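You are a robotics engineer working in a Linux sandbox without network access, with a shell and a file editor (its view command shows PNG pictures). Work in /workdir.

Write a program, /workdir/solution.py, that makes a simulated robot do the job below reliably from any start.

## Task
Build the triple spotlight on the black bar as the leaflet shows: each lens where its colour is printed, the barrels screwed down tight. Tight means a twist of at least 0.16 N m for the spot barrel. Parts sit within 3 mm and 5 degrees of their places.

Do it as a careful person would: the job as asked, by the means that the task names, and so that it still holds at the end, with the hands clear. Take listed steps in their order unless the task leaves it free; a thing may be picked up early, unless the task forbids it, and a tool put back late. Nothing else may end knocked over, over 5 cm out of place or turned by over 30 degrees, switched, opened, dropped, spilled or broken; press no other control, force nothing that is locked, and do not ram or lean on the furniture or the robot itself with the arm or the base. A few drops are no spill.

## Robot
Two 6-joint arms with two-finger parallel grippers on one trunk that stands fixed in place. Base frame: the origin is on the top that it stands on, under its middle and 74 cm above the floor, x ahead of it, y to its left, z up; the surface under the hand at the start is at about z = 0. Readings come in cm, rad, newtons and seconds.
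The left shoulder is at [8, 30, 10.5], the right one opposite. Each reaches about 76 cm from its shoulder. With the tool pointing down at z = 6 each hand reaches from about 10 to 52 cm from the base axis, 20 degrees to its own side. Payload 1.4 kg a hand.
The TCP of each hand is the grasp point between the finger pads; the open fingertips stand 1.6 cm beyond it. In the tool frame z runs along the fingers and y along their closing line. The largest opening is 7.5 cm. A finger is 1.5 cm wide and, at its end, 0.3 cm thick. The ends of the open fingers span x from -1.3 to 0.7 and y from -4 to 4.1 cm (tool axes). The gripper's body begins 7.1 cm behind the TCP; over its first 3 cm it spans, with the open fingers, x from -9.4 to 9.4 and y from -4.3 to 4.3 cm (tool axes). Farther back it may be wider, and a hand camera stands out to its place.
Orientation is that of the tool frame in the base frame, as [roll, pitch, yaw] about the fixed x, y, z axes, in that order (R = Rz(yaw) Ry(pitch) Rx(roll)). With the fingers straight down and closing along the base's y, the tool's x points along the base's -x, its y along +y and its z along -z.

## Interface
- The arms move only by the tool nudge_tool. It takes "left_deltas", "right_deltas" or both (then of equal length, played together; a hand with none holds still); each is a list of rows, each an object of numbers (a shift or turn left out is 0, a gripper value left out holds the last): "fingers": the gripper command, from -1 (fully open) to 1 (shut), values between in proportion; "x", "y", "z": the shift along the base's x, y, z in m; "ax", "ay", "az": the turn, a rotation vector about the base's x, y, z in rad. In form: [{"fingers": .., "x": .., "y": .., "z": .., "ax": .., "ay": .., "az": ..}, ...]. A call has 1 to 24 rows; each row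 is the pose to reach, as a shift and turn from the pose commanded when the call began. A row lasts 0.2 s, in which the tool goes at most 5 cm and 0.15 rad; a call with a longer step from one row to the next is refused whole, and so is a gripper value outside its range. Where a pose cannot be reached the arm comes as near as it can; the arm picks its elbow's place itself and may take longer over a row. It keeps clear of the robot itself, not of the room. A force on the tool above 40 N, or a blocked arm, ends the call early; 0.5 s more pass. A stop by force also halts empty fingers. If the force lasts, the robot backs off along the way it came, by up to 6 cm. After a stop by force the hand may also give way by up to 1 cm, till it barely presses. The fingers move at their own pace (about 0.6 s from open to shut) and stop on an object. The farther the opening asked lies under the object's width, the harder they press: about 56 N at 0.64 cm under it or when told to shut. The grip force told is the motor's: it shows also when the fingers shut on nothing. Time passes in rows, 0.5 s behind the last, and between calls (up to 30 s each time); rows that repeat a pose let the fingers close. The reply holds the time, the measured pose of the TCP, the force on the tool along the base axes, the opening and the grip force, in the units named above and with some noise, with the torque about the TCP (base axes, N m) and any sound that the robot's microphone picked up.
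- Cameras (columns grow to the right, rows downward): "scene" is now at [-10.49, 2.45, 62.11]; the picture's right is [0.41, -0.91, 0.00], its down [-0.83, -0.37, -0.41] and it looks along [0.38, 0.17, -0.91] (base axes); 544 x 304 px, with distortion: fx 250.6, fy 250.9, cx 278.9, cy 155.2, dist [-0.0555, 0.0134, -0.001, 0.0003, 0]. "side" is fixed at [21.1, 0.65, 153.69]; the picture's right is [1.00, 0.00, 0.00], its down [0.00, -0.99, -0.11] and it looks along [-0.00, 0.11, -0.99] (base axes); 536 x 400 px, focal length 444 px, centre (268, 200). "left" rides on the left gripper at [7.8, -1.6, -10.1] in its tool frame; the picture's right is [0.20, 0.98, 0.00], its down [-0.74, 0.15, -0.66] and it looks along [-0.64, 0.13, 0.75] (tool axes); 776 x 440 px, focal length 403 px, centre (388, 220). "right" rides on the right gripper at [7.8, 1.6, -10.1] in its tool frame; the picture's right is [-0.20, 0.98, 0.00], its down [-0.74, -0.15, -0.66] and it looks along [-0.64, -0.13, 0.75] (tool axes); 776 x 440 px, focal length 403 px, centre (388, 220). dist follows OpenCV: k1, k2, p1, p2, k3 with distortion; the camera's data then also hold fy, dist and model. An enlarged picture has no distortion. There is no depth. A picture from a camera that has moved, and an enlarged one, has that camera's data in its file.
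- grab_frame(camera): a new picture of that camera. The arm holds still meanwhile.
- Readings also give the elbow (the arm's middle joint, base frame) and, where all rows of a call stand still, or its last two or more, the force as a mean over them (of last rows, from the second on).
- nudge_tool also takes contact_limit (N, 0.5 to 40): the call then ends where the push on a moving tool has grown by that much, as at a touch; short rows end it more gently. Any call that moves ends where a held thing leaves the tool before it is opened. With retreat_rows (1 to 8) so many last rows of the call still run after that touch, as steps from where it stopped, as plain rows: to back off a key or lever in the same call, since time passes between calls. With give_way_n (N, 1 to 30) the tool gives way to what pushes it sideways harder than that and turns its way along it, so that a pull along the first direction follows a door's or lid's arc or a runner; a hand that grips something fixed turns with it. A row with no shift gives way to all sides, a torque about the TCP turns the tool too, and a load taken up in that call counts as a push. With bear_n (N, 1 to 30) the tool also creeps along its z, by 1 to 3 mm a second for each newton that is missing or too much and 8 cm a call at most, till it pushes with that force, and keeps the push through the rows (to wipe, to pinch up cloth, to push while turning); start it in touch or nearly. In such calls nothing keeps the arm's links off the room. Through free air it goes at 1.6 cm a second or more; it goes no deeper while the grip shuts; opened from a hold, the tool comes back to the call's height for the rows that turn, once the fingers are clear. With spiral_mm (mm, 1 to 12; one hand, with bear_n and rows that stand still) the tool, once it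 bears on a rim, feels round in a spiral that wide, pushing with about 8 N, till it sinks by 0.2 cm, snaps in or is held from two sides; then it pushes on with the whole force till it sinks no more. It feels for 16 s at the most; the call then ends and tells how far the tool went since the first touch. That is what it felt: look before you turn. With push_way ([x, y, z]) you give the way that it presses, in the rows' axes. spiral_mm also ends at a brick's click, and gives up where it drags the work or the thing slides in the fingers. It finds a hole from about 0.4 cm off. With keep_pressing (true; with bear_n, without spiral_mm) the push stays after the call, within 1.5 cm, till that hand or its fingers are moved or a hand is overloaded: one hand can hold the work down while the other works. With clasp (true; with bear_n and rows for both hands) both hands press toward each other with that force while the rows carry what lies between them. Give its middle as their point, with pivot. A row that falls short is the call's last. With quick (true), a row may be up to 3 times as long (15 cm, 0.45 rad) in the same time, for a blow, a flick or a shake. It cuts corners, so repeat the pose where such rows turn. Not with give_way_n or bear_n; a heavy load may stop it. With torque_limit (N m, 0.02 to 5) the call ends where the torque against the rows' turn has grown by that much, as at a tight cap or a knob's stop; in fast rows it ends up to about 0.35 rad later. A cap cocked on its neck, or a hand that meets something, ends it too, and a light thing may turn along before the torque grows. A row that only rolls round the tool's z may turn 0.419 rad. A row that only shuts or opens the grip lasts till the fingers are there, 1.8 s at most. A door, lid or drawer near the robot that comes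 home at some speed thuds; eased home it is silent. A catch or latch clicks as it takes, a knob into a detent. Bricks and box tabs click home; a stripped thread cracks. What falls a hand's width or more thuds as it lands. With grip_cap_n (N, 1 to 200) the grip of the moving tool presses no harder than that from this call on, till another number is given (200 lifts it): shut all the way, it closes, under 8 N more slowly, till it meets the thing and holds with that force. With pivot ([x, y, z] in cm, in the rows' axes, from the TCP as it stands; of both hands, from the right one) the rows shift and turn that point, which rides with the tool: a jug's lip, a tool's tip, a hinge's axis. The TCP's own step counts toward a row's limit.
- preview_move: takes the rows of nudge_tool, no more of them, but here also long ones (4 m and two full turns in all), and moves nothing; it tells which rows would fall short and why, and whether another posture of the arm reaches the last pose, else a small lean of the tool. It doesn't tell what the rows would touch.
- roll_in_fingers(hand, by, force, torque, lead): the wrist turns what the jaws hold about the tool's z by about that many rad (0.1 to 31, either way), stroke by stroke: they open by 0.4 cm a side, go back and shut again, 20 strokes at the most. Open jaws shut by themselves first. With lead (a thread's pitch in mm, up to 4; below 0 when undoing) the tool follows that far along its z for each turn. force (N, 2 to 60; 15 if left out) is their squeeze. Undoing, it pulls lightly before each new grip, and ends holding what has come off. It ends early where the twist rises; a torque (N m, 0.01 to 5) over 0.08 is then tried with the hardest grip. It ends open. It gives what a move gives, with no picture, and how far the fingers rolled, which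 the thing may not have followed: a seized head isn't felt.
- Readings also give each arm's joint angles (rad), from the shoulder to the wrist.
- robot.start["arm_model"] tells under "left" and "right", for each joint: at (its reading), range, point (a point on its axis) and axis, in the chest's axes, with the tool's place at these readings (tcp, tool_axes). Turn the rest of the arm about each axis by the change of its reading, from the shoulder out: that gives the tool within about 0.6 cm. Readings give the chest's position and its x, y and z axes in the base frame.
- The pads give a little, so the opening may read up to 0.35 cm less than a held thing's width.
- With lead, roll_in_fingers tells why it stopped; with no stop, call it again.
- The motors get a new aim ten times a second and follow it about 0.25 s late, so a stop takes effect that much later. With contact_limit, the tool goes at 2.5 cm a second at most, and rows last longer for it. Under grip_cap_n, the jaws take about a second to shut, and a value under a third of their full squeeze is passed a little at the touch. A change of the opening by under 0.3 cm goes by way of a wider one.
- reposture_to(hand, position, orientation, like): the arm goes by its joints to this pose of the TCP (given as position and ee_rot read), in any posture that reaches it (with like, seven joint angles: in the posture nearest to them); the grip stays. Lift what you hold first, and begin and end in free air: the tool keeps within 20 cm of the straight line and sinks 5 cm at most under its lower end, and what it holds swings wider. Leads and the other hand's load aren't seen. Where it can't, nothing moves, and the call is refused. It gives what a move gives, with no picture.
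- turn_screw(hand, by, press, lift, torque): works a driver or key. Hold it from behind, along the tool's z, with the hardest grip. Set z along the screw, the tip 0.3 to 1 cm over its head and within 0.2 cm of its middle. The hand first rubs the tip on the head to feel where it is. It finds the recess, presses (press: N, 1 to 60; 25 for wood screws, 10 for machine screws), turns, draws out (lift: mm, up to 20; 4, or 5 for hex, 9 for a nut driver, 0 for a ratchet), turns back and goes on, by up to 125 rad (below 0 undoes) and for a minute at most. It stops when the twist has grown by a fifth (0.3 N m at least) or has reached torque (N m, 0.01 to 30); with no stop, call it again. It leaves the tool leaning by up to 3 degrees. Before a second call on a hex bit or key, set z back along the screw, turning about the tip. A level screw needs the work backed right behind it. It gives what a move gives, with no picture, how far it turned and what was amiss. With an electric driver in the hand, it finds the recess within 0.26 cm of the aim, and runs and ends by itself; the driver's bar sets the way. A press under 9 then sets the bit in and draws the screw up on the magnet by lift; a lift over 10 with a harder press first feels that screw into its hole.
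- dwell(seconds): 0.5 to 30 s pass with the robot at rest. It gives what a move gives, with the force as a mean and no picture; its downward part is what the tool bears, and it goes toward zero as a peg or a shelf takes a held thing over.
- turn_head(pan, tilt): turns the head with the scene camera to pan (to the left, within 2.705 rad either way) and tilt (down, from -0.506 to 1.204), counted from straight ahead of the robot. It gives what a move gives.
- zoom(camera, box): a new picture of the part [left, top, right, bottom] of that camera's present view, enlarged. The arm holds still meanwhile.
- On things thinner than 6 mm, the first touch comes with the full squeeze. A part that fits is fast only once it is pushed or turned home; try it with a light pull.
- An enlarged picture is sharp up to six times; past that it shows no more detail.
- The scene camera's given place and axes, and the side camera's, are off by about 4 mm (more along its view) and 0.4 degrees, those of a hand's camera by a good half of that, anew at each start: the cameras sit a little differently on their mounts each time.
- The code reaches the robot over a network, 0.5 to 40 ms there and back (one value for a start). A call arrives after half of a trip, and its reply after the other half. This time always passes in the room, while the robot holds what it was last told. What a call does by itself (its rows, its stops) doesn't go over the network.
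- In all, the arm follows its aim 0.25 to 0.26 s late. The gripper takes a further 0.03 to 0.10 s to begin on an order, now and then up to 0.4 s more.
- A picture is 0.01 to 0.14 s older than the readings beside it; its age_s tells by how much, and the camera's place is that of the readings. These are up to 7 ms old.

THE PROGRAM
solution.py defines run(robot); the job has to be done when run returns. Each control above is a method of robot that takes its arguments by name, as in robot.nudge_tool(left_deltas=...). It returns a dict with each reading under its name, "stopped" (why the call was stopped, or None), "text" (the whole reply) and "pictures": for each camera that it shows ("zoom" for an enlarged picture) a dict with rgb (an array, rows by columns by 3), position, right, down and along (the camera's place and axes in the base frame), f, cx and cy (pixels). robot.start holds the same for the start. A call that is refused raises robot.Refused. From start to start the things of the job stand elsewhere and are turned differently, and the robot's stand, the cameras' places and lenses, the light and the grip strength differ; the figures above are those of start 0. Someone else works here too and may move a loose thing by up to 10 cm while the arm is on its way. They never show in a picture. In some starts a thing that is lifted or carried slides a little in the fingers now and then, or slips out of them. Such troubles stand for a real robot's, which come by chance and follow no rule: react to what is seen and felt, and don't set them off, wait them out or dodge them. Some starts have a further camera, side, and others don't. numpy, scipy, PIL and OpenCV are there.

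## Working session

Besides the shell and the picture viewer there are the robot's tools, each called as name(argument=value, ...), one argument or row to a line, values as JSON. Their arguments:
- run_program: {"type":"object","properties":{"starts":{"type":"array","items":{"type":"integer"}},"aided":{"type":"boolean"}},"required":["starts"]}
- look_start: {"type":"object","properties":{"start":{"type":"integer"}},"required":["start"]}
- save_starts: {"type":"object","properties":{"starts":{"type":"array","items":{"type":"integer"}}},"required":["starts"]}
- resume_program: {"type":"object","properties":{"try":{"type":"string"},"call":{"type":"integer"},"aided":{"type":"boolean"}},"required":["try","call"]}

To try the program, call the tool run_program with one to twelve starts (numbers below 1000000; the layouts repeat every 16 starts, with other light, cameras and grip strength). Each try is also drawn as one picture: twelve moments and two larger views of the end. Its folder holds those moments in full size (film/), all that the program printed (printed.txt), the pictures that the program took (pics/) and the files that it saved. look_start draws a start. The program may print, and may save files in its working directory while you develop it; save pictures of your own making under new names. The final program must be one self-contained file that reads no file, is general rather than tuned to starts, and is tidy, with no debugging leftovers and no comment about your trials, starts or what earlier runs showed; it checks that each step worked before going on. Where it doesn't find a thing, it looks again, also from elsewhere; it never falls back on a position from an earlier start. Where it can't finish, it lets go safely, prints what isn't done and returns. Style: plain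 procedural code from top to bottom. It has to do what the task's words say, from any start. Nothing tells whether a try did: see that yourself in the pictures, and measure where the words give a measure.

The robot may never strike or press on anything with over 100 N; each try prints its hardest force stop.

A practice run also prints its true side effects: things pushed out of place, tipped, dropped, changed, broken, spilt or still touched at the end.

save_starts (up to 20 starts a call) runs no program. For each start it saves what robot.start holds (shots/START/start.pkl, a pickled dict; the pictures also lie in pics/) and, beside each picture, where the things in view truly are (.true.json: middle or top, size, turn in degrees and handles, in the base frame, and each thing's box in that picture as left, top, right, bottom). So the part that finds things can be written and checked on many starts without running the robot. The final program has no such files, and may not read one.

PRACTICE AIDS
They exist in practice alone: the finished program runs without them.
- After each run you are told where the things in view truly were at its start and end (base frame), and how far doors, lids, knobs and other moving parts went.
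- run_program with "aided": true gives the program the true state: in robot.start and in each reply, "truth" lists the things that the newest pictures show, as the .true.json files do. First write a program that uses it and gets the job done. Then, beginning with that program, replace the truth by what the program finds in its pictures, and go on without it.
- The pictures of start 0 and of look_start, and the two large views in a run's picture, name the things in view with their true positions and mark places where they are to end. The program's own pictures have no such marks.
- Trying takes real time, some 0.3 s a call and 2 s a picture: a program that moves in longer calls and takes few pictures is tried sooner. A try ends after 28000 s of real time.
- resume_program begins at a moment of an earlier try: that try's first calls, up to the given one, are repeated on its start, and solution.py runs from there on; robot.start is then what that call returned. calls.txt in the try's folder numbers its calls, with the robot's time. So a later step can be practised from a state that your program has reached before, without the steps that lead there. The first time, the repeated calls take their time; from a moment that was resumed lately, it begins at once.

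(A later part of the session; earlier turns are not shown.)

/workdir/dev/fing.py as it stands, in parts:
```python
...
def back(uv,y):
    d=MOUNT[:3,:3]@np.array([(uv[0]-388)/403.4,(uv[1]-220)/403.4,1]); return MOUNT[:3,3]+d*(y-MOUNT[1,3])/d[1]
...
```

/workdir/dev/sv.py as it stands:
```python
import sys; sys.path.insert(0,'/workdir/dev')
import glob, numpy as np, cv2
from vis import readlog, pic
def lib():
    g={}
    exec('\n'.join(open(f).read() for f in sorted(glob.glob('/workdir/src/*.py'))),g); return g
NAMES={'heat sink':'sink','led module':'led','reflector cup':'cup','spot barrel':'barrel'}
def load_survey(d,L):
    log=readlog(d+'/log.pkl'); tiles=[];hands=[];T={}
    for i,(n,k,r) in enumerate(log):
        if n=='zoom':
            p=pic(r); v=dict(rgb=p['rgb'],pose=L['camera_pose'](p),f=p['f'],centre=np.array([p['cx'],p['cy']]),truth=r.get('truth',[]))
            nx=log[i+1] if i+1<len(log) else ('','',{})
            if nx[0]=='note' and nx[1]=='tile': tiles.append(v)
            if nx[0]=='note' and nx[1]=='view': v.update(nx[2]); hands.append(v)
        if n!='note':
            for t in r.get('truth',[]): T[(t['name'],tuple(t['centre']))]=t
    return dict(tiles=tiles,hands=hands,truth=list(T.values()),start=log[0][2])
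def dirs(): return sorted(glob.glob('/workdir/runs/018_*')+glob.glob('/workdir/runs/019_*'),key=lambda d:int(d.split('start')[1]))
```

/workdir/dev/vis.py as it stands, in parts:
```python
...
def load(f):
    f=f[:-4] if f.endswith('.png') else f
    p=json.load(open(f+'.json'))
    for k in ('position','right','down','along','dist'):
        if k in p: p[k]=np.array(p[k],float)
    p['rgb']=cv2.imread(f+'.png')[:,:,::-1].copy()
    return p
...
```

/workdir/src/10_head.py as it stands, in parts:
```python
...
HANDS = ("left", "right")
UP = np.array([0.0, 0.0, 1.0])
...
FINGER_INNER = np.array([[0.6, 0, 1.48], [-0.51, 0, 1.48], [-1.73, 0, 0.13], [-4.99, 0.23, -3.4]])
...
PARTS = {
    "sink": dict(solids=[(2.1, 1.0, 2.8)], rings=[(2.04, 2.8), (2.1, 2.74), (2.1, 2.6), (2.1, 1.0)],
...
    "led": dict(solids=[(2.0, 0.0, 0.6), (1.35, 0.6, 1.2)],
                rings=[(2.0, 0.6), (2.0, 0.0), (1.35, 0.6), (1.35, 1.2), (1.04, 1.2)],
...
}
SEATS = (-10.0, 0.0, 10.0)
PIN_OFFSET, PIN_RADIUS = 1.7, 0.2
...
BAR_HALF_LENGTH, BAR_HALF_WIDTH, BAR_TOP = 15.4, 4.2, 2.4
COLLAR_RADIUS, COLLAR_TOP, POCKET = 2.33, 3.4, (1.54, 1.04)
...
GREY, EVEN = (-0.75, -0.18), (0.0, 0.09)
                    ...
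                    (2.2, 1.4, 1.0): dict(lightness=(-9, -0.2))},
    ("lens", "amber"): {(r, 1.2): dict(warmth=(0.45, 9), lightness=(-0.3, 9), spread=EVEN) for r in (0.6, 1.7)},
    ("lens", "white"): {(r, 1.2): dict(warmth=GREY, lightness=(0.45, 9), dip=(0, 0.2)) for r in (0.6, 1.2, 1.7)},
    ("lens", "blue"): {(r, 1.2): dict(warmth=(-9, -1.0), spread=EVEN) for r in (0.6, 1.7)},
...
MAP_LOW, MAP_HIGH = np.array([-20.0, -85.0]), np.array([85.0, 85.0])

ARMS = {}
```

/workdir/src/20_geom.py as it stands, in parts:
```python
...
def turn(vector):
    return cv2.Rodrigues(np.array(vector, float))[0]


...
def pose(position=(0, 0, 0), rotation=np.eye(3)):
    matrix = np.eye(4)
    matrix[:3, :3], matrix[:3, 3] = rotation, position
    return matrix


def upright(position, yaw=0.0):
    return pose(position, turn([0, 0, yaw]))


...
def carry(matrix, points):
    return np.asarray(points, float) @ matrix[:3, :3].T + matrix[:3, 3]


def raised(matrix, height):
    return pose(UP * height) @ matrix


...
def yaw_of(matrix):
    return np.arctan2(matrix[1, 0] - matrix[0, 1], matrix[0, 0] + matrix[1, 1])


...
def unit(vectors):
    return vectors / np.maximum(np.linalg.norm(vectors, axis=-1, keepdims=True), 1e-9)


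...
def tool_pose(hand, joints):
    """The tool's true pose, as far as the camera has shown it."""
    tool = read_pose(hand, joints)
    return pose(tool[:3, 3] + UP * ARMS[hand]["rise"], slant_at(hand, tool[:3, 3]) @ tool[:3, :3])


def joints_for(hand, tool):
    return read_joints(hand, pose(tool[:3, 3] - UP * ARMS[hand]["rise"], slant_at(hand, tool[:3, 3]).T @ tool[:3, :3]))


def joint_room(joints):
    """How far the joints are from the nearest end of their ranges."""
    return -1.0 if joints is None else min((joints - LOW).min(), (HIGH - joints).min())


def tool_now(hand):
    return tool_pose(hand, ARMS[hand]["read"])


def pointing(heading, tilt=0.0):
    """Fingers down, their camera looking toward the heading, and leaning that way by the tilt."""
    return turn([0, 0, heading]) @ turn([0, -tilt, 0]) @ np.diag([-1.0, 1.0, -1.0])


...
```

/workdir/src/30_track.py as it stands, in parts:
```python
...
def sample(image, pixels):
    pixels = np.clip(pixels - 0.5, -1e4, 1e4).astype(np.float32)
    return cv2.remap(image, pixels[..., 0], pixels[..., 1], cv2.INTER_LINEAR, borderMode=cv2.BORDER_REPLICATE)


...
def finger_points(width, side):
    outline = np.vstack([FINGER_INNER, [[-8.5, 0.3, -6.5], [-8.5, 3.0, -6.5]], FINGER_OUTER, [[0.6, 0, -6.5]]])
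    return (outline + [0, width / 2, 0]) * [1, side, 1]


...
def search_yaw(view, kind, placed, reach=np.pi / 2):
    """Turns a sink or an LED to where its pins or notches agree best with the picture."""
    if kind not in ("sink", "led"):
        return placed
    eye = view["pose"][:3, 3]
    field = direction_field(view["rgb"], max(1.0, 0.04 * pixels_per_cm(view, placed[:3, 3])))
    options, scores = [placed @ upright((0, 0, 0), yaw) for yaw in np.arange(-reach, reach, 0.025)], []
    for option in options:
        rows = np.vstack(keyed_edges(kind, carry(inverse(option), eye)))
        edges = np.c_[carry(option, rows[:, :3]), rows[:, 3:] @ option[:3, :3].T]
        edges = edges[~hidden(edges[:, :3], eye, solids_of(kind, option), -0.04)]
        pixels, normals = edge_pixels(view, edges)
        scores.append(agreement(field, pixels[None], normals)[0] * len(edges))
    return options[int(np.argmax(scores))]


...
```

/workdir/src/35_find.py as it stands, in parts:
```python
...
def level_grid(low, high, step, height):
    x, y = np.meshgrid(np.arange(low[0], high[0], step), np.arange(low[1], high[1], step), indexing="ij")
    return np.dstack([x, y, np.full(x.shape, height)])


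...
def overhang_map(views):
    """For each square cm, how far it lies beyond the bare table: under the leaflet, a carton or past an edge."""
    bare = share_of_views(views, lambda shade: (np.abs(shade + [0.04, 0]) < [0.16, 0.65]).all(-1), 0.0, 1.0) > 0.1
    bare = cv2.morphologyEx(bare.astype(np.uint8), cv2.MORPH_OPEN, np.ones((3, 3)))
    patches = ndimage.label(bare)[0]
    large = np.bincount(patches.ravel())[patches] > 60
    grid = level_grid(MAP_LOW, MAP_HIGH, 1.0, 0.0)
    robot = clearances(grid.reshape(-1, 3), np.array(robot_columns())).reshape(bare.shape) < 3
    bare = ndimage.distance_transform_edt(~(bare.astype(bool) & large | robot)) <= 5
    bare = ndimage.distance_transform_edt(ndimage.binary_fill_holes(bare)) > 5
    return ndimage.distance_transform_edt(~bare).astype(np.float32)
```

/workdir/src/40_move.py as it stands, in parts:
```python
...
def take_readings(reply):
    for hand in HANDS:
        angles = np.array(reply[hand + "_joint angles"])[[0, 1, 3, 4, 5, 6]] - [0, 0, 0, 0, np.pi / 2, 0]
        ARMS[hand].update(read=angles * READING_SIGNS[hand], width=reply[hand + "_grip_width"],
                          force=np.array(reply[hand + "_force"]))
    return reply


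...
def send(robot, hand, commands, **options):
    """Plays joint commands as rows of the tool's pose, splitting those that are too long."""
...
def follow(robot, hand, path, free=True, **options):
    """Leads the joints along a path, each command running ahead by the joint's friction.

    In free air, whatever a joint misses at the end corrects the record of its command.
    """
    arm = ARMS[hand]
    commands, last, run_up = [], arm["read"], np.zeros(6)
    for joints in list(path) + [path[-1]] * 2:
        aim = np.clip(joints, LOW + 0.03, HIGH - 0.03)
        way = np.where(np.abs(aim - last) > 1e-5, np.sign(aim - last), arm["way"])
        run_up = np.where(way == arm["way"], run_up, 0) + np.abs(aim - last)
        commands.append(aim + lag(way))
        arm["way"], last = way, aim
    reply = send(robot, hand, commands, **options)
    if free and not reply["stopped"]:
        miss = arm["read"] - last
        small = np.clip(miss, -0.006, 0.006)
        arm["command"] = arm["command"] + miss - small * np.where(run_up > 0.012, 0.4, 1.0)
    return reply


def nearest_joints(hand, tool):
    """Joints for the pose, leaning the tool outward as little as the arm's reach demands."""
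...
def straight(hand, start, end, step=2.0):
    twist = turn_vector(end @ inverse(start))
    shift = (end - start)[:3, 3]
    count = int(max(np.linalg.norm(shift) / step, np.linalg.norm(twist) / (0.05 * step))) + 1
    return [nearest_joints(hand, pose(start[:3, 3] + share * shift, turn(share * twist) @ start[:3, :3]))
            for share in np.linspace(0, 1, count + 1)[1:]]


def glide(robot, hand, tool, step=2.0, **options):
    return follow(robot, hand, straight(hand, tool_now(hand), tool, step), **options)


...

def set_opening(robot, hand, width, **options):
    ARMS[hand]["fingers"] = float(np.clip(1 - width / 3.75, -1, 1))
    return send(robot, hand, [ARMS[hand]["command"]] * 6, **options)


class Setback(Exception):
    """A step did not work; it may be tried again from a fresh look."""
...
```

View /tmp/m.png

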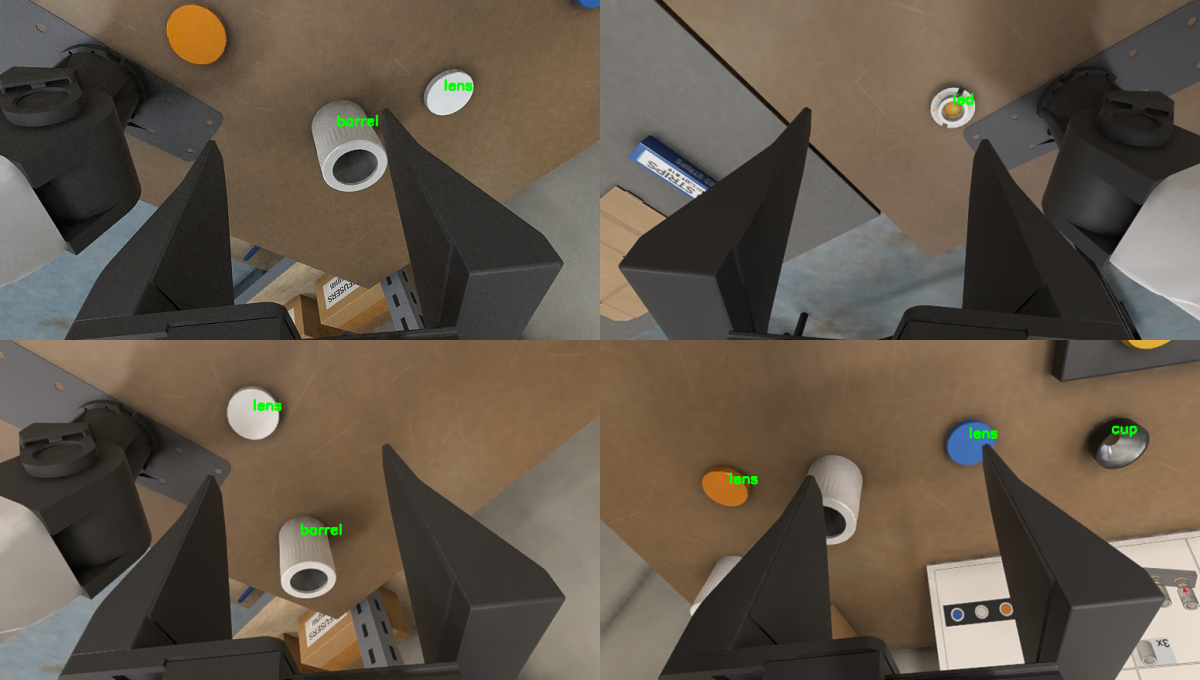

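```bash
cd /workdir && python3 - <<'E'
s=open('src/10_head.py').read()
s=s.replace("dict(warmth=(0.45, 9), lightness=(-0.3, 9), spread=EVEN) for r in (0.6, 1.7)","dict(warmth=(0.45, 9), lightness=(-0.3, 9), dip=(0, 0.5)) for r in (0.6, 1.7)")
s=s.replace("dict(warmth=(-9, -1.0), spread=EVEN) for r in (0.6, 1.7)","dict(warmth=(-9, -1.0), spread=(0, 0.2)) for r in (0.6, 1.7)")
s=s.replace("\nARMS = {}",'''
# The grasps to choose from, and the least share of a model's edges that a picture has to confirm.
TILTS = np.array([0.0, 0.1, 0.2, 0.3, 0.45, 0.6, -0.2, -0.35, -0.5, -0.65])
HEADINGS = np.arange(48) * np.pi / 24
CONFIRMED = 0.5
GRIP_FORCE, TIGHT_TWIST = 25, 0.3

ARMS = {}''')
s=s.replace('SEATS = (-10.0','KEYED = ("sink", "led")\nSEATS = (-10.0')
open('src/10_head.py','w').write(s)
s=open('src/30_track.py').read()
s=s.replace('if kind not in ("sink", "led"):','if kind not in KEYED:')
open('src/30_track.py','w').write(s)
s=open('src/35_find.py').read()
s=s.replace("    return ndimage.distance_transform_edt(~bare).astype(np.float32)","    return (ndimage.distance_transform_edt(~bare) - ndimage.distance_transform_edt(bare)).astype(np.float32)")
s=s.replace("np.array(robot_columns())).reshape","np.array(MAST + [base_column(hand) for hand in HANDS])).reshape")
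s=s.replace("robot = clearances(grid.reshape(-1, 3), np.array(MAST + [base_column(hand) for hand in HANDS])).reshape(bare.shape) < 3","robot = (clearances(grid.reshape(-1, 3), np.array(robot_columns(None))) < 2).reshape(bare.shape)")
open('src/35_find.py','w').write(s)
s=open('src/40_move.py').read()
s=s.replace('''force=np.array(reply[hand + "_force"]))''','''twist=reply[hand + "_wrist_torque"][2])''')
s=s.replace('''def set_opening(''','''def sink_by(robot, hand, depth, **options):
    """Goes on straight down from a run-in, keeping the commands' lead over the joints."""
    arm, tool = ARMS[hand], tool_now(hand)
    path = straight(hand, tool, raised(tool, -depth), 0.25)
    return send(robot, hand, [joints + arm["command"] - arm["read"] for joints in path + path[-1:]], **options)


def relax(robot, hand):
    """Takes the load off what the hand presses on."""
    send(robot, hand, [ARMS[hand]["read"]] * 2)


def lift(robot, hand, height):
    glide(robot, hand, raised(tool_now(hand), height), 0.8)


def set_opening(''')
s=s.replace('''    if free and not reply["stopped"]:
        miss''','''    if arm["held"] and arm["width"] < arm["held"]["width"] - 1.0:
        kind, arm["held"] = arm["held"]["kind"], None
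        raise Setback("a %s slipped out of the %s hand" % (kind, hand))
    if free and reply["stopped"]:
        raise Setback("the %s arm was stopped: %s" % (hand, reply["stopped"]))
    if free:
        miss''')
open('src/40_move.py','w').write(s)
E
cat > src/50_plan.py <<'E'
# ---------------------------------------------------------------- choosing grasps and ways that are clear

def extent(kind):
    """A part's radius and height."""
    solids = PARTS[kind]["solids"]
    return solids[0][0], 3.6 if kind == "sink" else solids[-1][2]


def open_width(kind):
    return min(7.5, 2 * extent(kind)[0] + 2.2)


def hand_points(width):
    """Points on the fingers, the gripper's body and the camera, in the tool frame."""
    points = [np.array(list(itertools.product((6.2, 7.8, 9.4), (-3.2, -1.6, 0, 1.6, 3.2), (-8.2, -11.5))))]
    points.append(np.array(list(itertools.product(np.linspace(-9.4, 1.5, 6), np.linspace(-4.3, 4.3, 5), (-7.1, -14)))))
    for side in (-1, 1):
        corners = finger_points(width, side)
        for a, b in ((0, 1), (1, 2), (2, 3), (3, 4), (2, 5), (4, 5), (5, 8), (6, 7), (7, 8)):
            points.append(np.linspace(corners[a], corners[b], 5))
    return np.vstack(points)


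def robot_columns(working):
    """Standing cylinders (x, y, radius, top) for the head's leaning mast, the idle arm and the other one's base."""
    columns = [(2.0, 0.0, 5.5, 1.5)] + [(1.5 - 0.25 * z, 0.0, 3.2, z + 4.0) for z in range(0, 40, 4)]
    return columns + [(*ARMS[hand]["shoulder"][:2], *((4.8, 8.0) if hand == working else (7.0, 45.0)))
                      for hand in HANDS]


def columns_of(world, hand, without=None):
    """The same for all that stands on the table, except for one loose thing or one stack."""
    columns = robot_columns(hand)
    columns += [(*thing["pose"][:2, 3], *extent(thing["kind"])) for thing in world["loose"] if thing is not without]
    if world["bar"] is not None:
        columns += [(*carry(world["bar"], (x, 0, 0))[:2], 4.6, BAR_TOP) for x in np.linspace(-13, 13, 9)]
        for x, stack in zip(SEATS, world["stacks"]):
            top = PARTS[stack[-1]]["seat"] + extent(stack[-1])[1] if stack else COLLAR_TOP
            if stack is not without:
                columns.append((*carry(world["bar"], (x, 0, 0))[:2], 2.8 if "barrel" in stack else 2.4, top))
    return np.array(columns)


def clearances(points, columns):
    sideways = np.hypot(points[:, :1] - columns[:, 0], points[:, 1:2] - columns[:, 1]) - columns[:, 2]
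    return np.maximum(sideways, points[:, 2:] - columns[:, 3]).min(1)


def gap_to_upper_arm(hand, joints, points):
    offsets = (points - ARMS[hand]["shoulder"]) @ turn([0, 0, joints[0]]) - [2.0, 0, 0]
    along = np.array([np.sin(joints[1]), 0, np.cos(joints[1])])
    return np.linalg.norm(offsets - np.clip(offsets @ along, 0, 26.4)[:, None] * along, axis=1).min() - 4.0


def overhang(world, points):
    return sample(world["overhang"], (points[None, :, :2] - MAP_LOW)[..., ::-1] + 0.5)[0]


def crowding(world, hand, joints, points, columns):
    """How near the hand comes to things: a cost, and the least gap. What stands past the bare table may lean back."""
    points = carry(tool_pose(hand, joints), points)
    gap = min(clearances(points, columns).min(), gap_to_upper_arm(hand, joints, points))
    beyond = overhang(world, points) + 2.0
    cost = 0.12 * max(0.0, beyond.max()) + 0.5 * max(0.0, (beyond - 0.4 * points[:, 2]).max())
    return cost + 1.5 * max(0.0, 1.6 - gap) ** 2, gap


def strain(world, hand, tools, points, columns):
    """What speaks against working at these poses: little room for the joints or around the hand."""
    costs = []
    for tool in tools:
        joints = joints_for(hand, tool)
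        if joint_room(joints) < 0.04:
            return np.inf
        cost, gap = crowding(world, hand, joints, points, columns)
        if gap < 0.2:
            return np.inf
        costs.append(cost + 12 * max(0.0, 0.16 - joint_room(joints)) + 0.1 * abs(joints[5]))
    return max(costs)


def grasp_pose(kind, position, heading, tilt):
    """The tool's pose with the pads' ends on the part's axis and their lowest corner at the part's grip height."""
    rotation = pointing(heading, tilt)
    across = np.clip(0.05 + 0.6 * tilt, -0.2, 0.3)
    corner = FINGER_INNER[0 if tilt > 0 else 1, 0]
    point = position + UP * (PARTS[kind]["tip"] + (corner - across) * np.sin(tilt))
    return pose(point - rotation @ [across, 0, 1.48], rotation)


def grasp_costs(world, hand, kind, position, without, rise):
    """The strain of each tilt and heading at a place and so far above it. After setbacks the choice varies."""
    points, columns = hand_points(open_width(kind)), columns_of(world, hand, without)
    columns = columns[np.linalg.norm(columns[:, :2] - position[:2], axis=1) < 26]
    columns = np.vstack([columns, robot_columns(hand)[:1]])
    costs = np.full((len(TILTS), len(HEADINGS)), np.inf)
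    for (i, tilt), (j, heading) in itertools.product(enumerate(TILTS), enumerate(HEADINGS)):
        tool = grasp_pose(kind, position, heading, tilt)
        costs[i, j] = strain(world, hand, (tool, raised(tool, rise)), points, columns) + abs(tilt)
    return costs + 0.4 * min(world["setbacks"], 3) * np.random.default_rng(world["setbacks"]).random(costs.shape)


def seat_position(world, kind, seat):
    return carry(world["bar"], (SEATS[seat], 0, PARTS[kind]["seat"]))


def seat_costs(world, hand, kind, seat):
    position, rise = seat_position(world, kind, seat), PARTS[kind]["depth"] + 1.2
    return grasp_costs(world, hand, kind, position, world["stacks"][seat], rise) + 8 * TILTS[:, None] ** 2


def cheapest(start, end, steps=None):
    """The best grasp for a move: its cost, tilt and the headings at both ends, so many steps apart if given."""
    steps = range(len(HEADINGS)) if steps is None else steps
    costs = np.array([start + np.roll(end, -step, axis=1) for step in steps])
    k, i, j = np.unravel_index(costs.argmin(), costs.shape)
    return dict(cost=costs[k, i, j], tilt=TILTS[i], heading=HEADINGS[j], end_heading=HEADINGS[j] + HEADINGS[1] * steps[k])


def free_spots(world, hands, without=None, count=4):
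    """Bare places on the table that lie well for these hands."""
    places = level_grid((6, -60), (50, 60), 2.0, 0.0).reshape(-1, 3)
    room = np.minimum(clearances(places, columns_of(world, None, without)), -overhang(world, places) - 2)
    costs = np.maximum(0, 7.5 - room) ** 2 + np.where(room < 4, np.inf, 0)
    for hand in hands:
        costs += 0.15 * np.maximum(0, np.abs(np.linalg.norm((places - ARMS[hand]["shoulder"])[:, :2], axis=1) - 28) - 8) ** 2
    spots = []
    for index in np.argsort(costs):
        if len(spots) < count and costs[index] < np.inf and all(np.linalg.norm(places[index] - s) > 7 for s in spots):
            spots.append(places[index])
    return spots


def direct_move(world, thing, start, end):
    steps = None
    if thing["kind"] in KEYED:
        step = int(round((yaw_of(world["bar"]) - yaw_of(thing["pose"])) / HEADINGS[1]))
        steps = (step, step + len(HEADINGS) // 2)
    return cheapest(start, end, steps)


def choose_move(world, kind, things, hands):
    """The next move of one of these things: to a seat, or first to a spot from which it is easier to fit."""
    seats = [seat for seat, stack in enumerate(world["stacks"]) if kind not in stack]
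    at_seat = {(hand, seat): seat_costs(world, hand, kind, seat) for hand in HANDS for seat in seats}
    moves, at_spot = [], []
    for thing, hand in itertools.product(things, hands):
        start = grasp_costs(world, hand, kind, thing["pose"][:3, 3], thing, 2.5)
        for seat in [seat for seat in seats if thing["colour"] in (None, world["colours"][seat])]:
            move = dict(thing=thing, hand=hand, seat=seat, spot=None, **direct_move(world, thing, start, at_seat[hand, seat]))
            moves.append(move)
            if move["cost"] < 3 or start.min() == np.inf:
                continue
            at_spot = at_spot or [(spot, {side: grasp_costs(world, side, kind, spot, None, 2.5) for side in HANDS})
                                  for spot in free_spots(world, HANDS) + free_spots(world, hands[:1], count=1)]
            for spot, costs in at_spot:
                onward = min(cheapest(costs[side], at_seat[side, seat])["cost"] for side in HANDS)
                relay = cheapest(start, costs[hand])
                moves.append({**move, **relay, "spot": spot, "cost": relay["cost"] + onward + 2 + 3 * thing["relays"]})

    def best(thing, seat):
        fitting = [move for move in moves if move["thing"] is thing and move["seat"] == seat]
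        return min(fitting, key=lambda move: move["cost"], default=dict(cost=np.inf))

    count = min(len(things), len(seats))
    plans = [[best(thing, seat) for thing, seat in zip(some, order)]
             for some in itertools.combinations(things, count) for order in itertools.permutations(seats, count)]
    plan = min(plans, key=lambda plan: sum(min(move["cost"], 1e3) for move in plan))
    move = min(plan, key=lambda move: move["cost"])
    if move["cost"] == np.inf:
        raise Setback("no %s can be taken to the bar" % kind)
    return move


def cruising_height(hand):
    """The TCP's height at which the hand and its load pass over everything."""
    held = ARMS[hand]["held"]
    return 14.5 + (PARTS[held["kind"]]["tip"] if held else 0)


def at_least(tool, height):
    return raised(tool, max(0.0, height - tool[2, 3]))


def swing_over(hand, start, end, radius):
    """A way between two poses at cruising height, the arm being drawn in to the radius while it swings."""
    stops = []
    for tool in (start, end):
        offset = (tool[:3, 3] - ARMS[hand]["shoulder"]) * [1, 1, 0]
        stops.append(pose(-unit(offset) * max(0.0, np.linalg.norm(offset) - radius)) @ tool)
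    stops = [nearest_joints(hand, tool) for tool in (start, *stops, end)]
    path = []
    for first, last in zip(stops, stops[1:]):
        length = np.linalg.norm((tool_pose(hand, last) - tool_pose(hand, first))[:3, 3])
        for joints in np.linspace(first, last, int(max(length / 3.2, np.abs(last - first).max() / 0.11)) + 2)[1:]:
            path.append(nearest_joints(hand, at_least(tool_pose(hand, joints), cruising_height(hand))))
    return path


def travel(robot, world, hand, tool):
    """Rises, swings over on the clearest way and comes down to the pose."""
    now, points, columns = tool_now(hand), hand_points(7.5), columns_of(world, hand)
    start, end = at_least(now, cruising_height(hand)), at_least(tool, cruising_height(hand))
    ways = [swing_over(hand, start, end, radius) for radius in (99, 44, 38, 32, 26, 20)]
    way = min(ways, key=lambda way: sum(crowding(world, hand, joints, points, columns)[0] ** 2 + 0.01 for joints in way))
    follow(robot, hand, straight(hand, now, start, 2.5) + way + straight(hand, end, tool))


def around_shoulder(hand, swing, radius, turned=0.0):
    """A pose at a safe height; the swing and the hand's turn count outward."""
    side = np.sign(ARMS[hand]["shoulder"][1])
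    position = ARMS[hand]["shoulder"] * [1, 1, 0] + turn([0, 0, side * swing]) @ [radius, 0, 0]
    return pose(position + UP * max(17.0, cruising_height(hand)), pointing(side * (swing + turned)))


def park(robot, world, hand):
    place = around_shoulder(hand, 1.05, 19.0)
    if np.linalg.norm(tool_now(hand) - place) > 3:
        travel(robot, world, hand, place)


E
cat > dev/t7.py <<'E'
from sv import *
import pickle,time
L=lib(); globals().update(L); np.set_printoptions(precision=1,suppress=True,linewidth=200)
for h,y in(('left',30),('right',-30)): ARMS[h]=dict(shoulder=np.array([6,y,10.5]),slant=np.zeros(3),rise=0.,held=None)
D=pickle.load(open('/tmp/surveys.pkl','rb'))
for s in [int(a) for a in sys.argv[1:]] or D:
    S=D[s]; t0=time.time()
    w=dict(loose=[],stacks=[[],[],[]],setbacks=0,overhang=overhang_map(S['tiles']),colours=['amber','white','blue'])
    for t in S['truth']:
        P=upright([*t['centre'][:2],0],np.radians(t.get('yaw',0)))
        if t['name']=='ceiling bar': w['bar']=P
        elif (t['name'] in NAMES or t['name'].endswith('lens')) and t['centre'][:2]!=[43.8,-28.0]: w['loose'].append(dict(kind=NAMES.get(t['name'],'lens'),colour=t['name'].split()[0] if t['name'].endswith('lens') else None,pose=P,relays=0))
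    line=''
    try:
      for kind in PARTS:
        line+=' |%s'%kind[:3]
        while any(kind not in st for st in w['stacks']):
            m=choose_move(w,kind,[t for t in w['loose'] if t['kind']==kind],HANDS); th=m['thing']
            line+=' %s%d%s:%.1f/%g'%(m['hand'][0],m['seat'],'' if m['spot'] is None else '>%s'%m['spot'][:2].astype(int),m['cost'],m['tilt'])
            if m['spot'] is None: w['stacks'][m['seat']].append(kind); w['loose']=[t for t in w['loose'] if t is not th]
            else: th['pose']=upright(m['spot'],yaw_of(th['pose'])+m['end_heading']-m['heading']); th['relays']+=1
    except Setback as e: line+=' FAIL %s %s'%(e,[t['pose'][:2,3] for t in w['loose'] if t['kind']==kind])
    print(s,'%.0fs'%(time.time()-t0),line,flush=True)
E
cd dev && (python3 t7.py 16 17 18 19 20 21 22 23 > /tmp/a.txt & python3 t7.py 24 25 26 27 28 29 30 31 > /tmp/b.txt; wait; cat /tmp/a.txt /tmp/b.txt)
```

```text
16 16s  |sin l2:0.1/0 l1:0.2/0 l0:0.2/0 |led l0:0.0/0 l1:0.1/0 l2:0.2/0 |cup l1:0.0/0 l0:0.0/0 l2:0.1/0 |len r2:0.0/0 l0:0.0/0 r1:0.1/0 |bar r2:0.5/0.1 l0:0.7/0.1 r1:0.7/0.2
17 12s  |sin l1:0.0/0 r2:0.3/0 l0:0.3/0 |led l0:0.1/0 l1:0.1/0 r2:0.1/0 |cup l0:0.0/0 r2:0.0/0 l1:0.1/0 |len r2:0.0/0 r1:0.1/0 r0:0.7/0.2 |bar r2:0.3/0.1 r1:0.7/0.2 r0:1.4/0.3
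18 18s  |sin l2:0.1/0 l1:0.3/0 l0:0.8/0.2 |led l2:0.2/0 r0:0.2/0 l1:0.2/0 |cup l2:0.2/0 l1:0.6/0 l0:1.3/0.3 |len r0:0.1/0 r1:0.8/0.2 r2>[12  8]:2.7/0 l2:0.7/0 |bar r0:0.8/0.2 l2:1.4/0.3 r1:1.6/0.3
19 24s  |sin r1:0.1/0 r2:0.1/0 l0:0.2/0 |led r2:0.1/0 r1:0.2/0 l0:0.7/0 |cup l0:0.7/0.2 l2>[12  8]:2.0/0 r1:0.0/0 l2>[12  8]:2.0/0 r2:0.0/0 |len r1:0.0/0 r0:0.3/0 r2:0.4/0 |bar r2:0.3/0.1 r1:0.4/0.1 r0:0.7/0.2
20 29s  |sin l0:0.7/0 r1:1.3/-0.2 l2>[16  4]:2.0/0 r2:0.2/0 |led r2:0.1/0 r1:0.2/0 r0:0.4/0 |cup r1:0.0/0 r2:0.1/0 l0:0.9/-0.2 |len r2:0.1/0 r0:0.1/0 r1:0.8/0.2 |bar r2:0.7/0.1 r0:0.7/0.2 r1:1.0/0.1
21 19s  |sin r2:0.1/0 l0:0.2/0 l1:2.1/-0.35 |led r1:0.0/0 r2:0.1/0 r0:0.7/0.1 |cup r1:0.0/0 l0:0.7/0 r2:0.9/-0.2 |len r1:0.0/0 r2:0.1/0 r0:0.1/0 |bar r2:0.3/0.1 r1:0.3/0.1 r0:0.7/0.2
22 17s  |sin l0:0.1/0 r2:0.1/0 l1:0.3/0 |led r2:0.0/0 r1:0.2/0 l0:0.8/0.1 |cup l0:0.1/0 r2:1.3/0.3 l1:1.4/-0.2 |len r2:0.0/0 r1:0.1/0 r0:0.8/0 |bar r1:0.7/0.2 r2:0.9/0.1 r0:1.5/0.3
23 11s  |sin l0:0.1/0 l1:0.3/0 l2:1.0/-0.2 |led l0:0.2/0 r2:0.2/0 l1:0.2/0 |cup l0:0.1/0 l1:0.7/0 l2:1.3/0.3 |len r2:0.0/0 r1:0.7/0 l0:2.5/-0.35 |bar r2:0.7/0.2 l0:1.2/0.2 r1:1.3/0.3
24 24s  |sin l2:0.1/0 l1:1.0/-0.2 r0:1.4/0.3 |led l2:0.1/0 l1:1.4/0.3 r0:1.7/0.2 |cup r1:0.0/0 l2:0.2/0 r0:1.0/-0.2 |len r1:0.0/0 r0:0.0/0 r2:0.2/0 |bar r0:0.4/0.1 r1:0.9/0.1 r2:1.4/-0.2
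25 16s  |sin l2:0.0/0 l1:0.1/0 r0:0.2/0 |led l1:0.0/0 l2:0.2/0 l0:0.2/0 |cup l1:0.0/0 l2:0.1/0 l0:2.7/0.45 |len l2:0.4/0 r1:0.8/0.2 r0:1.2/0.1 |bar l2:0.4/0.1 r0:0.7/0.2 r1:1.7/0.3
26 17s  |sin l0:0.1/0 l1:0.3/0 l2:1.5/0.3 |led r1:0.1/0 r2:0.2/0 l0:0.8/0 |cup l0:0.0/0 r2:0.4/0 l1:0.4/0 |len r2:0.0/0 r1:0.1/0 r0:0.8/0.2 |bar r1:1.1/0.2 r2:1.1/0.1 r0:2.2/0.3
27 22s  |sin l0:0.1/0 l1:0.3/0 r2:0.3/0 |led r2:0.1/0 l0:0.1/0 l1:0.2/0 |cup l0:0.0/0 r1:0.1/0 r2:0.5/0 |len r1:0.0/0 r0:0.2/0 r2:0.2/0 |bar r2:0.5/0.1 r0:0.8/0.2 r1:0.9/0.1
28 19s  |sin l1:0.0/0 l2:0.2/0 l0:2.8/-0.2 |led l1:0.1/0 l0:0.1/0 r2:0.2/0 |cup l0:0.0/0 l1:0.1/0 l2:0.8/0.2 |len r2:0.1/0 r1:0.6/0 r0:1.3/0.3 |bar l0:0.3/0.1 r2:0.7/0.2 r1:1.3/0.3
29 26s  |sin r1:0.1/0 r2:0.4/0 l0:0.8/0.2 |led r1:0.1/0 r2:0.4/0 l0:0.9/0.2 |cup r1:0.0/0 l0:1.0/-0.2 l2>[26  4]:2.0/0 r2:0.0/0 |len r1:0.0/0 r2:0.0/0 r0:3.4/-0.35 |bar r1:0.4/0.1 r2:0.6/0.1 r0:0.7/0.2
30 27s  |sin l2:0.2/0 r1:0.6/0 l0>[16 -4]:2.0/0 r0:0.0/0 |led r2:0.0/0 r1:0.2/0 r0:0.3/0 |cup l2:0.6/0 r1:1.0/-0.2 l0>[16  4]:2.0/0 r0:0.0/0 |len r0:0.0/0 r2:0.0/0 r1:0.1/0 |bar r1:0.3/0.1 r2:0.7/0.2 r0:0.7/0.2
31 23s  |sin l0:0.1/0 r2:0.2/0 l1:0.5/0 |led l0:0.1/0 r2:0.4/0 r1:1.5/0.1 |cup l0:0.1/0 l1:0.7/0.2 l2>[12  8]:2.0/0 r2:0.0/0 |len r1:0.1/0 r2:0.2/0 r0:0.3/0 |bar r2:0.4/0.1 r1:0.7/0.2 l0:0.8/0.2
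```

```bash
cd /workdir; ls; ls src dev; wc -l src/*; cat src/10_head.py src/20_geom.py
```

```text
dev
mont.py
pics
runs
shots
solution.py
src
start0
dev:
a1.py
a2.py
a3.py
a4.py
a5.py
arm.py
base.py
cal1.pkl
det.py
devlog.py
dims.py
dims2.py
e1.py
e2.py
e3.py
e4.py
e5.py
fing.py
kin.py
m1.py
sv.py
t1.py
t2.py
t3.py
t4.py
t5.py
t6.py
t7.py
trk.py
vis.py
x1.py
x2.py
x3.py
x4.py
x5.py

src:
10_head.py
20_geom.py
30_track.py
35_find.py
40_move.py
50_plan.py
   80 src/10_head.py
  116 src/20_geom.py
  266 src/30_track.py
  141 src/35_find.py
  202 src/40_move.py
  221 src/50_plan.py
 1026 total
"""Builds the triple spotlight: heat sinks, LED modules, reflector cups, lenses, barrels.

The head camera maps the table. Each grasp and each insertion is then steered by the hand's
camera, which fits edge models of the parts, and is checked by another look afterwards.
Lengths are in cm, angles in rad, poses are 4 x 4 matrices in the base frame.
"""
import itertools

import cv2
import numpy as np
from scipy import ndimage
from scipy.spatial.transform import Rotation

HANDS = ("left", "right")
UP = np.array([0.0, 0.0, 1.0])

# The arm: joint ranges, and how far friction keeps each joint behind its command.
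LOW = np.array([-2.58, -1.536, 0.035, -1.536, -1.536, -2.06])
HIGH = np.array([2.58, 2.06, 3.054, 1.536, 1.536, 2.06])
LAG_RISING = np.array([0.0087, 0.017, 0.018, 0.024, 0.018, 0.014])
LAG_FALLING = np.array([0.0087, 0.026, 0.018, 0.024, 0.018, 0.014])
READING_SIGNS = {"left": np.array([-1, 1, 1, 1, -1, -1]), "right": np.ones(6)}
WRIST_TO_TCP = np.array([4.4, 0.0, 16.63])

# A finger's outline in the tool frame: x, distance outward from the pad, z.
FINGER_INNER = np.array([[0.6, 0, 1.48], [-0.51, 0, 1.48], [-1.73, 0, 0.13], [-4.99, 0.23, -3.4]])
FINGER_OUTER = np.array([[0.6, 0.26, 1.48], [0.6, 0.75, -1.24], [0.6, 2.15, -4.6]])

# The parts, each in a frame at the middle of its underside.
# solids: cylinders (radius, bottom, top); rings: circular edges (radius, height); face: the clearest of them;
# tip: height of the fingertips in the grasp; seat: its height when fitted; depth: how far it slides in.
PARTS = {
    "sink": dict(solids=[(2.1, 1.0, 2.8)], rings=[(2.04, 2.8), (2.1, 2.74), (2.1, 2.6), (2.1, 1.0)],
                 face=(2.08, 2.8), tip=1.45, seat=2.4, depth=1.0),
    "led": dict(solids=[(2.0, 0.0, 0.6), (1.35, 0.6, 1.2)],
                rings=[(2.0, 0.6), (2.0, 0.0), (1.35, 0.6), (1.35, 1.2), (1.04, 1.2)],
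                face=(2.0, 0.6), tip=0.14, seat=5.2, depth=0.8),
    "cup": dict(solids=[(2.2, 0.5, 2.3)], rings=[(1.96, 2.3), (2.2, 2.3), (2.2, 0.5)],
                face=(2.1, 2.3), tip=1.0, seat=5.9, depth=0.5),
    "lens": dict(solids=[(2.2, 0.4, 1.2)], rings=[(2.12, 1.2), (2.2, 1.115), (2.2, 0.4)],
                 face=(2.17, 1.15), tip=0.56, seat=7.8, depth=0.4),
    "barrel": dict(solids=[(2.8, 0.0, 7.0)], rings=[(1.93, 7.0), (2.78, 7.0), (2.8, 0.0)],
                   face=(1.93, 7.0), tip=4.2, seat=2.4, depth=6.6),
}
KEYED = ("sink", "led")
SEATS = (-10.0, 0.0, 10.0)
PIN_OFFSET, PIN_RADIUS = 1.7, 0.2
NOTCH_HALF_WIDTH, NOTCH_ROOT = 0.26, 1.45
BAR_HALF_LENGTH, BAR_HALF_WIDTH, BAR_TOP = 15.4, 4.2, 2.4
COLLAR_RADIUS, COLLAR_TOP, POCKET = 2.33, 3.4, (1.54, 1.04)

# How the parts look along circles (radius, height[, half of the arc that faces the camera]): the ranges of
# warmth and lightness, compared with the table's, of the lightness's spread and of its deepest dip.
GREY, EVEN = (-0.75, -0.18), (0.0, 0.09)
LOOKS = {
    ("sink", None): {(0.6, 2.8): dict(warmth=GREY, lightness=(-0.05, 9), spread=EVEN),
                     (1.2, 2.8): dict(spread=EVEN), (1.7, 3.1): dict(warmth=GREY, dip=(0.25, 9))},
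    ("led", None): {(0.4, 0.7): dict(warmth=(0.3, 9)), (1.2, 1.2): dict(warmth=GREY, lightness=(0.4, 9)),
                    (1.7, 0.6): dict(warmth=GREY, lightness=(0.35, 9))},
    ("cup", None): {(1.3, 2.3): dict(warmth=GREY, lightness=(-0.6, 0.7), spread=(0.11, 9)),
                    (2.08, 2.3): dict(warmth=(-0.75, -0.1), lightness=(-9, 0.05)),
                    (2.2, 1.4, 1.0): dict(lightness=(-9, -0.2))},
    ("lens", "amber"): {(r, 1.2): dict(warmth=(0.45, 9), lightness=(-0.3, 9), dip=(0, 0.5)) for r in (0.6, 1.7)},
    ("lens", "white"): {(r, 1.2): dict(warmth=GREY, lightness=(0.45, 9), dip=(0, 0.2)) for r in (0.6, 1.2, 1.7)},
    ("lens", "blue"): {(r, 1.2): dict(warmth=(-9, -1.0), spread=(0, 0.2)) for r in (0.6, 1.7)},
    ("barrel", None): {(1.2, 7.0): dict(warmth=(-0.75, 0.1), lightness=(-9, 0.3)),
                       (2.36, 7.0): dict(warmth=GREY, lightness=(0.5, 9), spread=(0, 0.15)),
                       (2.8, 5.0, 1.0): dict(warmth=GREY, lightness=(0.0, 9))},
}
MAP_LOW, MAP_HIGH = np.array([-20.0, -85.0]), np.array([85.0, 85.0])

# The grasps to choose from, and the least share of a model's edges that a picture has to confirm.
TILTS = np.array([0.0, 0.1, 0.2, 0.3, 0.45, 0.6, -0.2, -0.35, -0.5, -0.65])
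HEADINGS = np.arange(48) * np.pi / 24
CONFIRMED = 0.5
GRIP_FORCE, TIGHT_TWIST = 25, 0.3

ARMS = {}


# ---------------------------------------------------------------- geometry

def turn(vector):
    return cv2.Rodrigues(np.array(vector, float))[0]


def turn_vector(matrix):
    return Rotation.from_matrix(matrix[:3, :3]).as_rotvec()


def pose(position=(0, 0, 0), rotation=np.eye(3)):
    matrix = np.eye(4)
    matrix[:3, :3], matrix[:3, 3] = rotation, position
    return matrix


def upright(position, yaw=0.0):
    return pose(position, turn([0, 0, yaw]))


def inverse(matrix):
    return np.linalg.inv(matrix)


def carry(matrix, points):
    return np.asarray(points, float) @ matrix[:3, :3].T + matrix[:3, 3]


def raised(matrix, height):
    return pose(UP * height) @ matrix


def about(point, rotation):
    return pose(point - rotation @ point, rotation)


def yaw_of(matrix):
    return np.arctan2(matrix[1, 0] - matrix[0, 1], matrix[0, 0] + matrix[1, 1])


def lean_of(matrix):
    return np.arccos(np.clip(matrix[2, 2], -1, 1))


def wrapped(angle, period=2 * np.pi):
    return (angle + period / 2) % period - period / 2


def unit(vectors):
    return vectors / np.maximum(np.linalg.norm(vectors, axis=-1, keepdims=True), 1e-9)


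def read_pose(hand, joints):
    """Forward kinematics: the tool's pose as the robot reads it."""
    rotation = turn([0, 0, joints[0]])
    position = ARMS[hand]["shoulder"] + rotation @ [2.0, 0, 0]
    for angle, link in zip(joints[1:4], ([0, 0, 26.4], [-6.0, 0, 24.5], [0, 0, 7.4])):
        rotation = rotation @ turn([0, angle, 0])
        position = position + rotation @ link
    rotation = rotation @ turn([joints[4], 0, 0]) @ turn([0, 0, joints[5]])
    return pose(position + rotation @ WRIST_TO_TCP, rotation)


def read_joints(hand, tool):
    """Inverse kinematics of a pose as read, elbow up; None where the arm is too short."""
    wrist = carry(tool, -WRIST_TO_TCP) - ARMS[hand]["shoulder"]
    swing = np.arctan2(wrist[1], wrist[0])
    local = turn([0, 0, -swing]) @ tool[:3, :3]
    pitch = np.arctan2(local[0, 2], local[2, 2]) % (2 * np.pi)
    out = np.hypot(wrist[0], wrist[1]) - 2.0 - 7.4 * np.sin(pitch)
    high = wrist[2] - 7.4 * np.cos(pitch)
    upper, fore = 26.4, np.hypot(6.0, 24.5)
    cosine = (out ** 2 + high ** 2 - upper ** 2 - fore ** 2) / (2 * upper * fore)
    if abs(cosine) > 0.99:
        return None
    bend = np.arccos(cosine)
    shoulder = np.arctan2(out, high) - np.arctan2(fore * np.sin(bend), upper + fore * cosine)
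    elbow = bend + np.arctan2(6.0, 24.5)
    return np.array([swing, shoulder, elbow, pitch - shoulder - elbow,
                     -np.arcsin(np.clip(local[1, 2], -1, 1)), np.arctan2(local[1, 0], local[1, 1])])


def slant_at(hand, position):
    """The turn from the tool as read to the true tool; it swings round with the arm."""
    return turn(turn([0, 0, bearing(hand, position)]) @ ARMS[hand]["slant"])


def tool_pose(hand, joints):
    """The tool's true pose, as far as the camera has shown it."""
    tool = read_pose(hand, joints)
    return pose(tool[:3, 3] + UP * ARMS[hand]["rise"], slant_at(hand, tool[:3, 3]) @ tool[:3, :3])


def joints_for(hand, tool):
    return read_joints(hand, pose(tool[:3, 3] - UP * ARMS[hand]["rise"], slant_at(hand, tool[:3, 3]).T @ tool[:3, :3]))


def joint_room(joints):
    """How far the joints are from the nearest end of their ranges."""
    return -1.0 if joints is None else min((joints - LOW).min(), (HIGH - joints).min())


def tool_now(hand):
    return tool_pose(hand, ARMS[hand]["read"])


def pointing(heading, tilt=0.0):
    """Fingers down, their camera looking toward the heading, and leaning that way by the tilt."""
    return turn([0, 0, heading]) @ turn([0, -tilt, 0]) @ np.diag([-1.0, 1.0, -1.0])


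def bearing(hand, point):
    offset = point[:2] - ARMS[hand]["shoulder"][:2]
    return np.arctan2(offset[1], offset[0])
```

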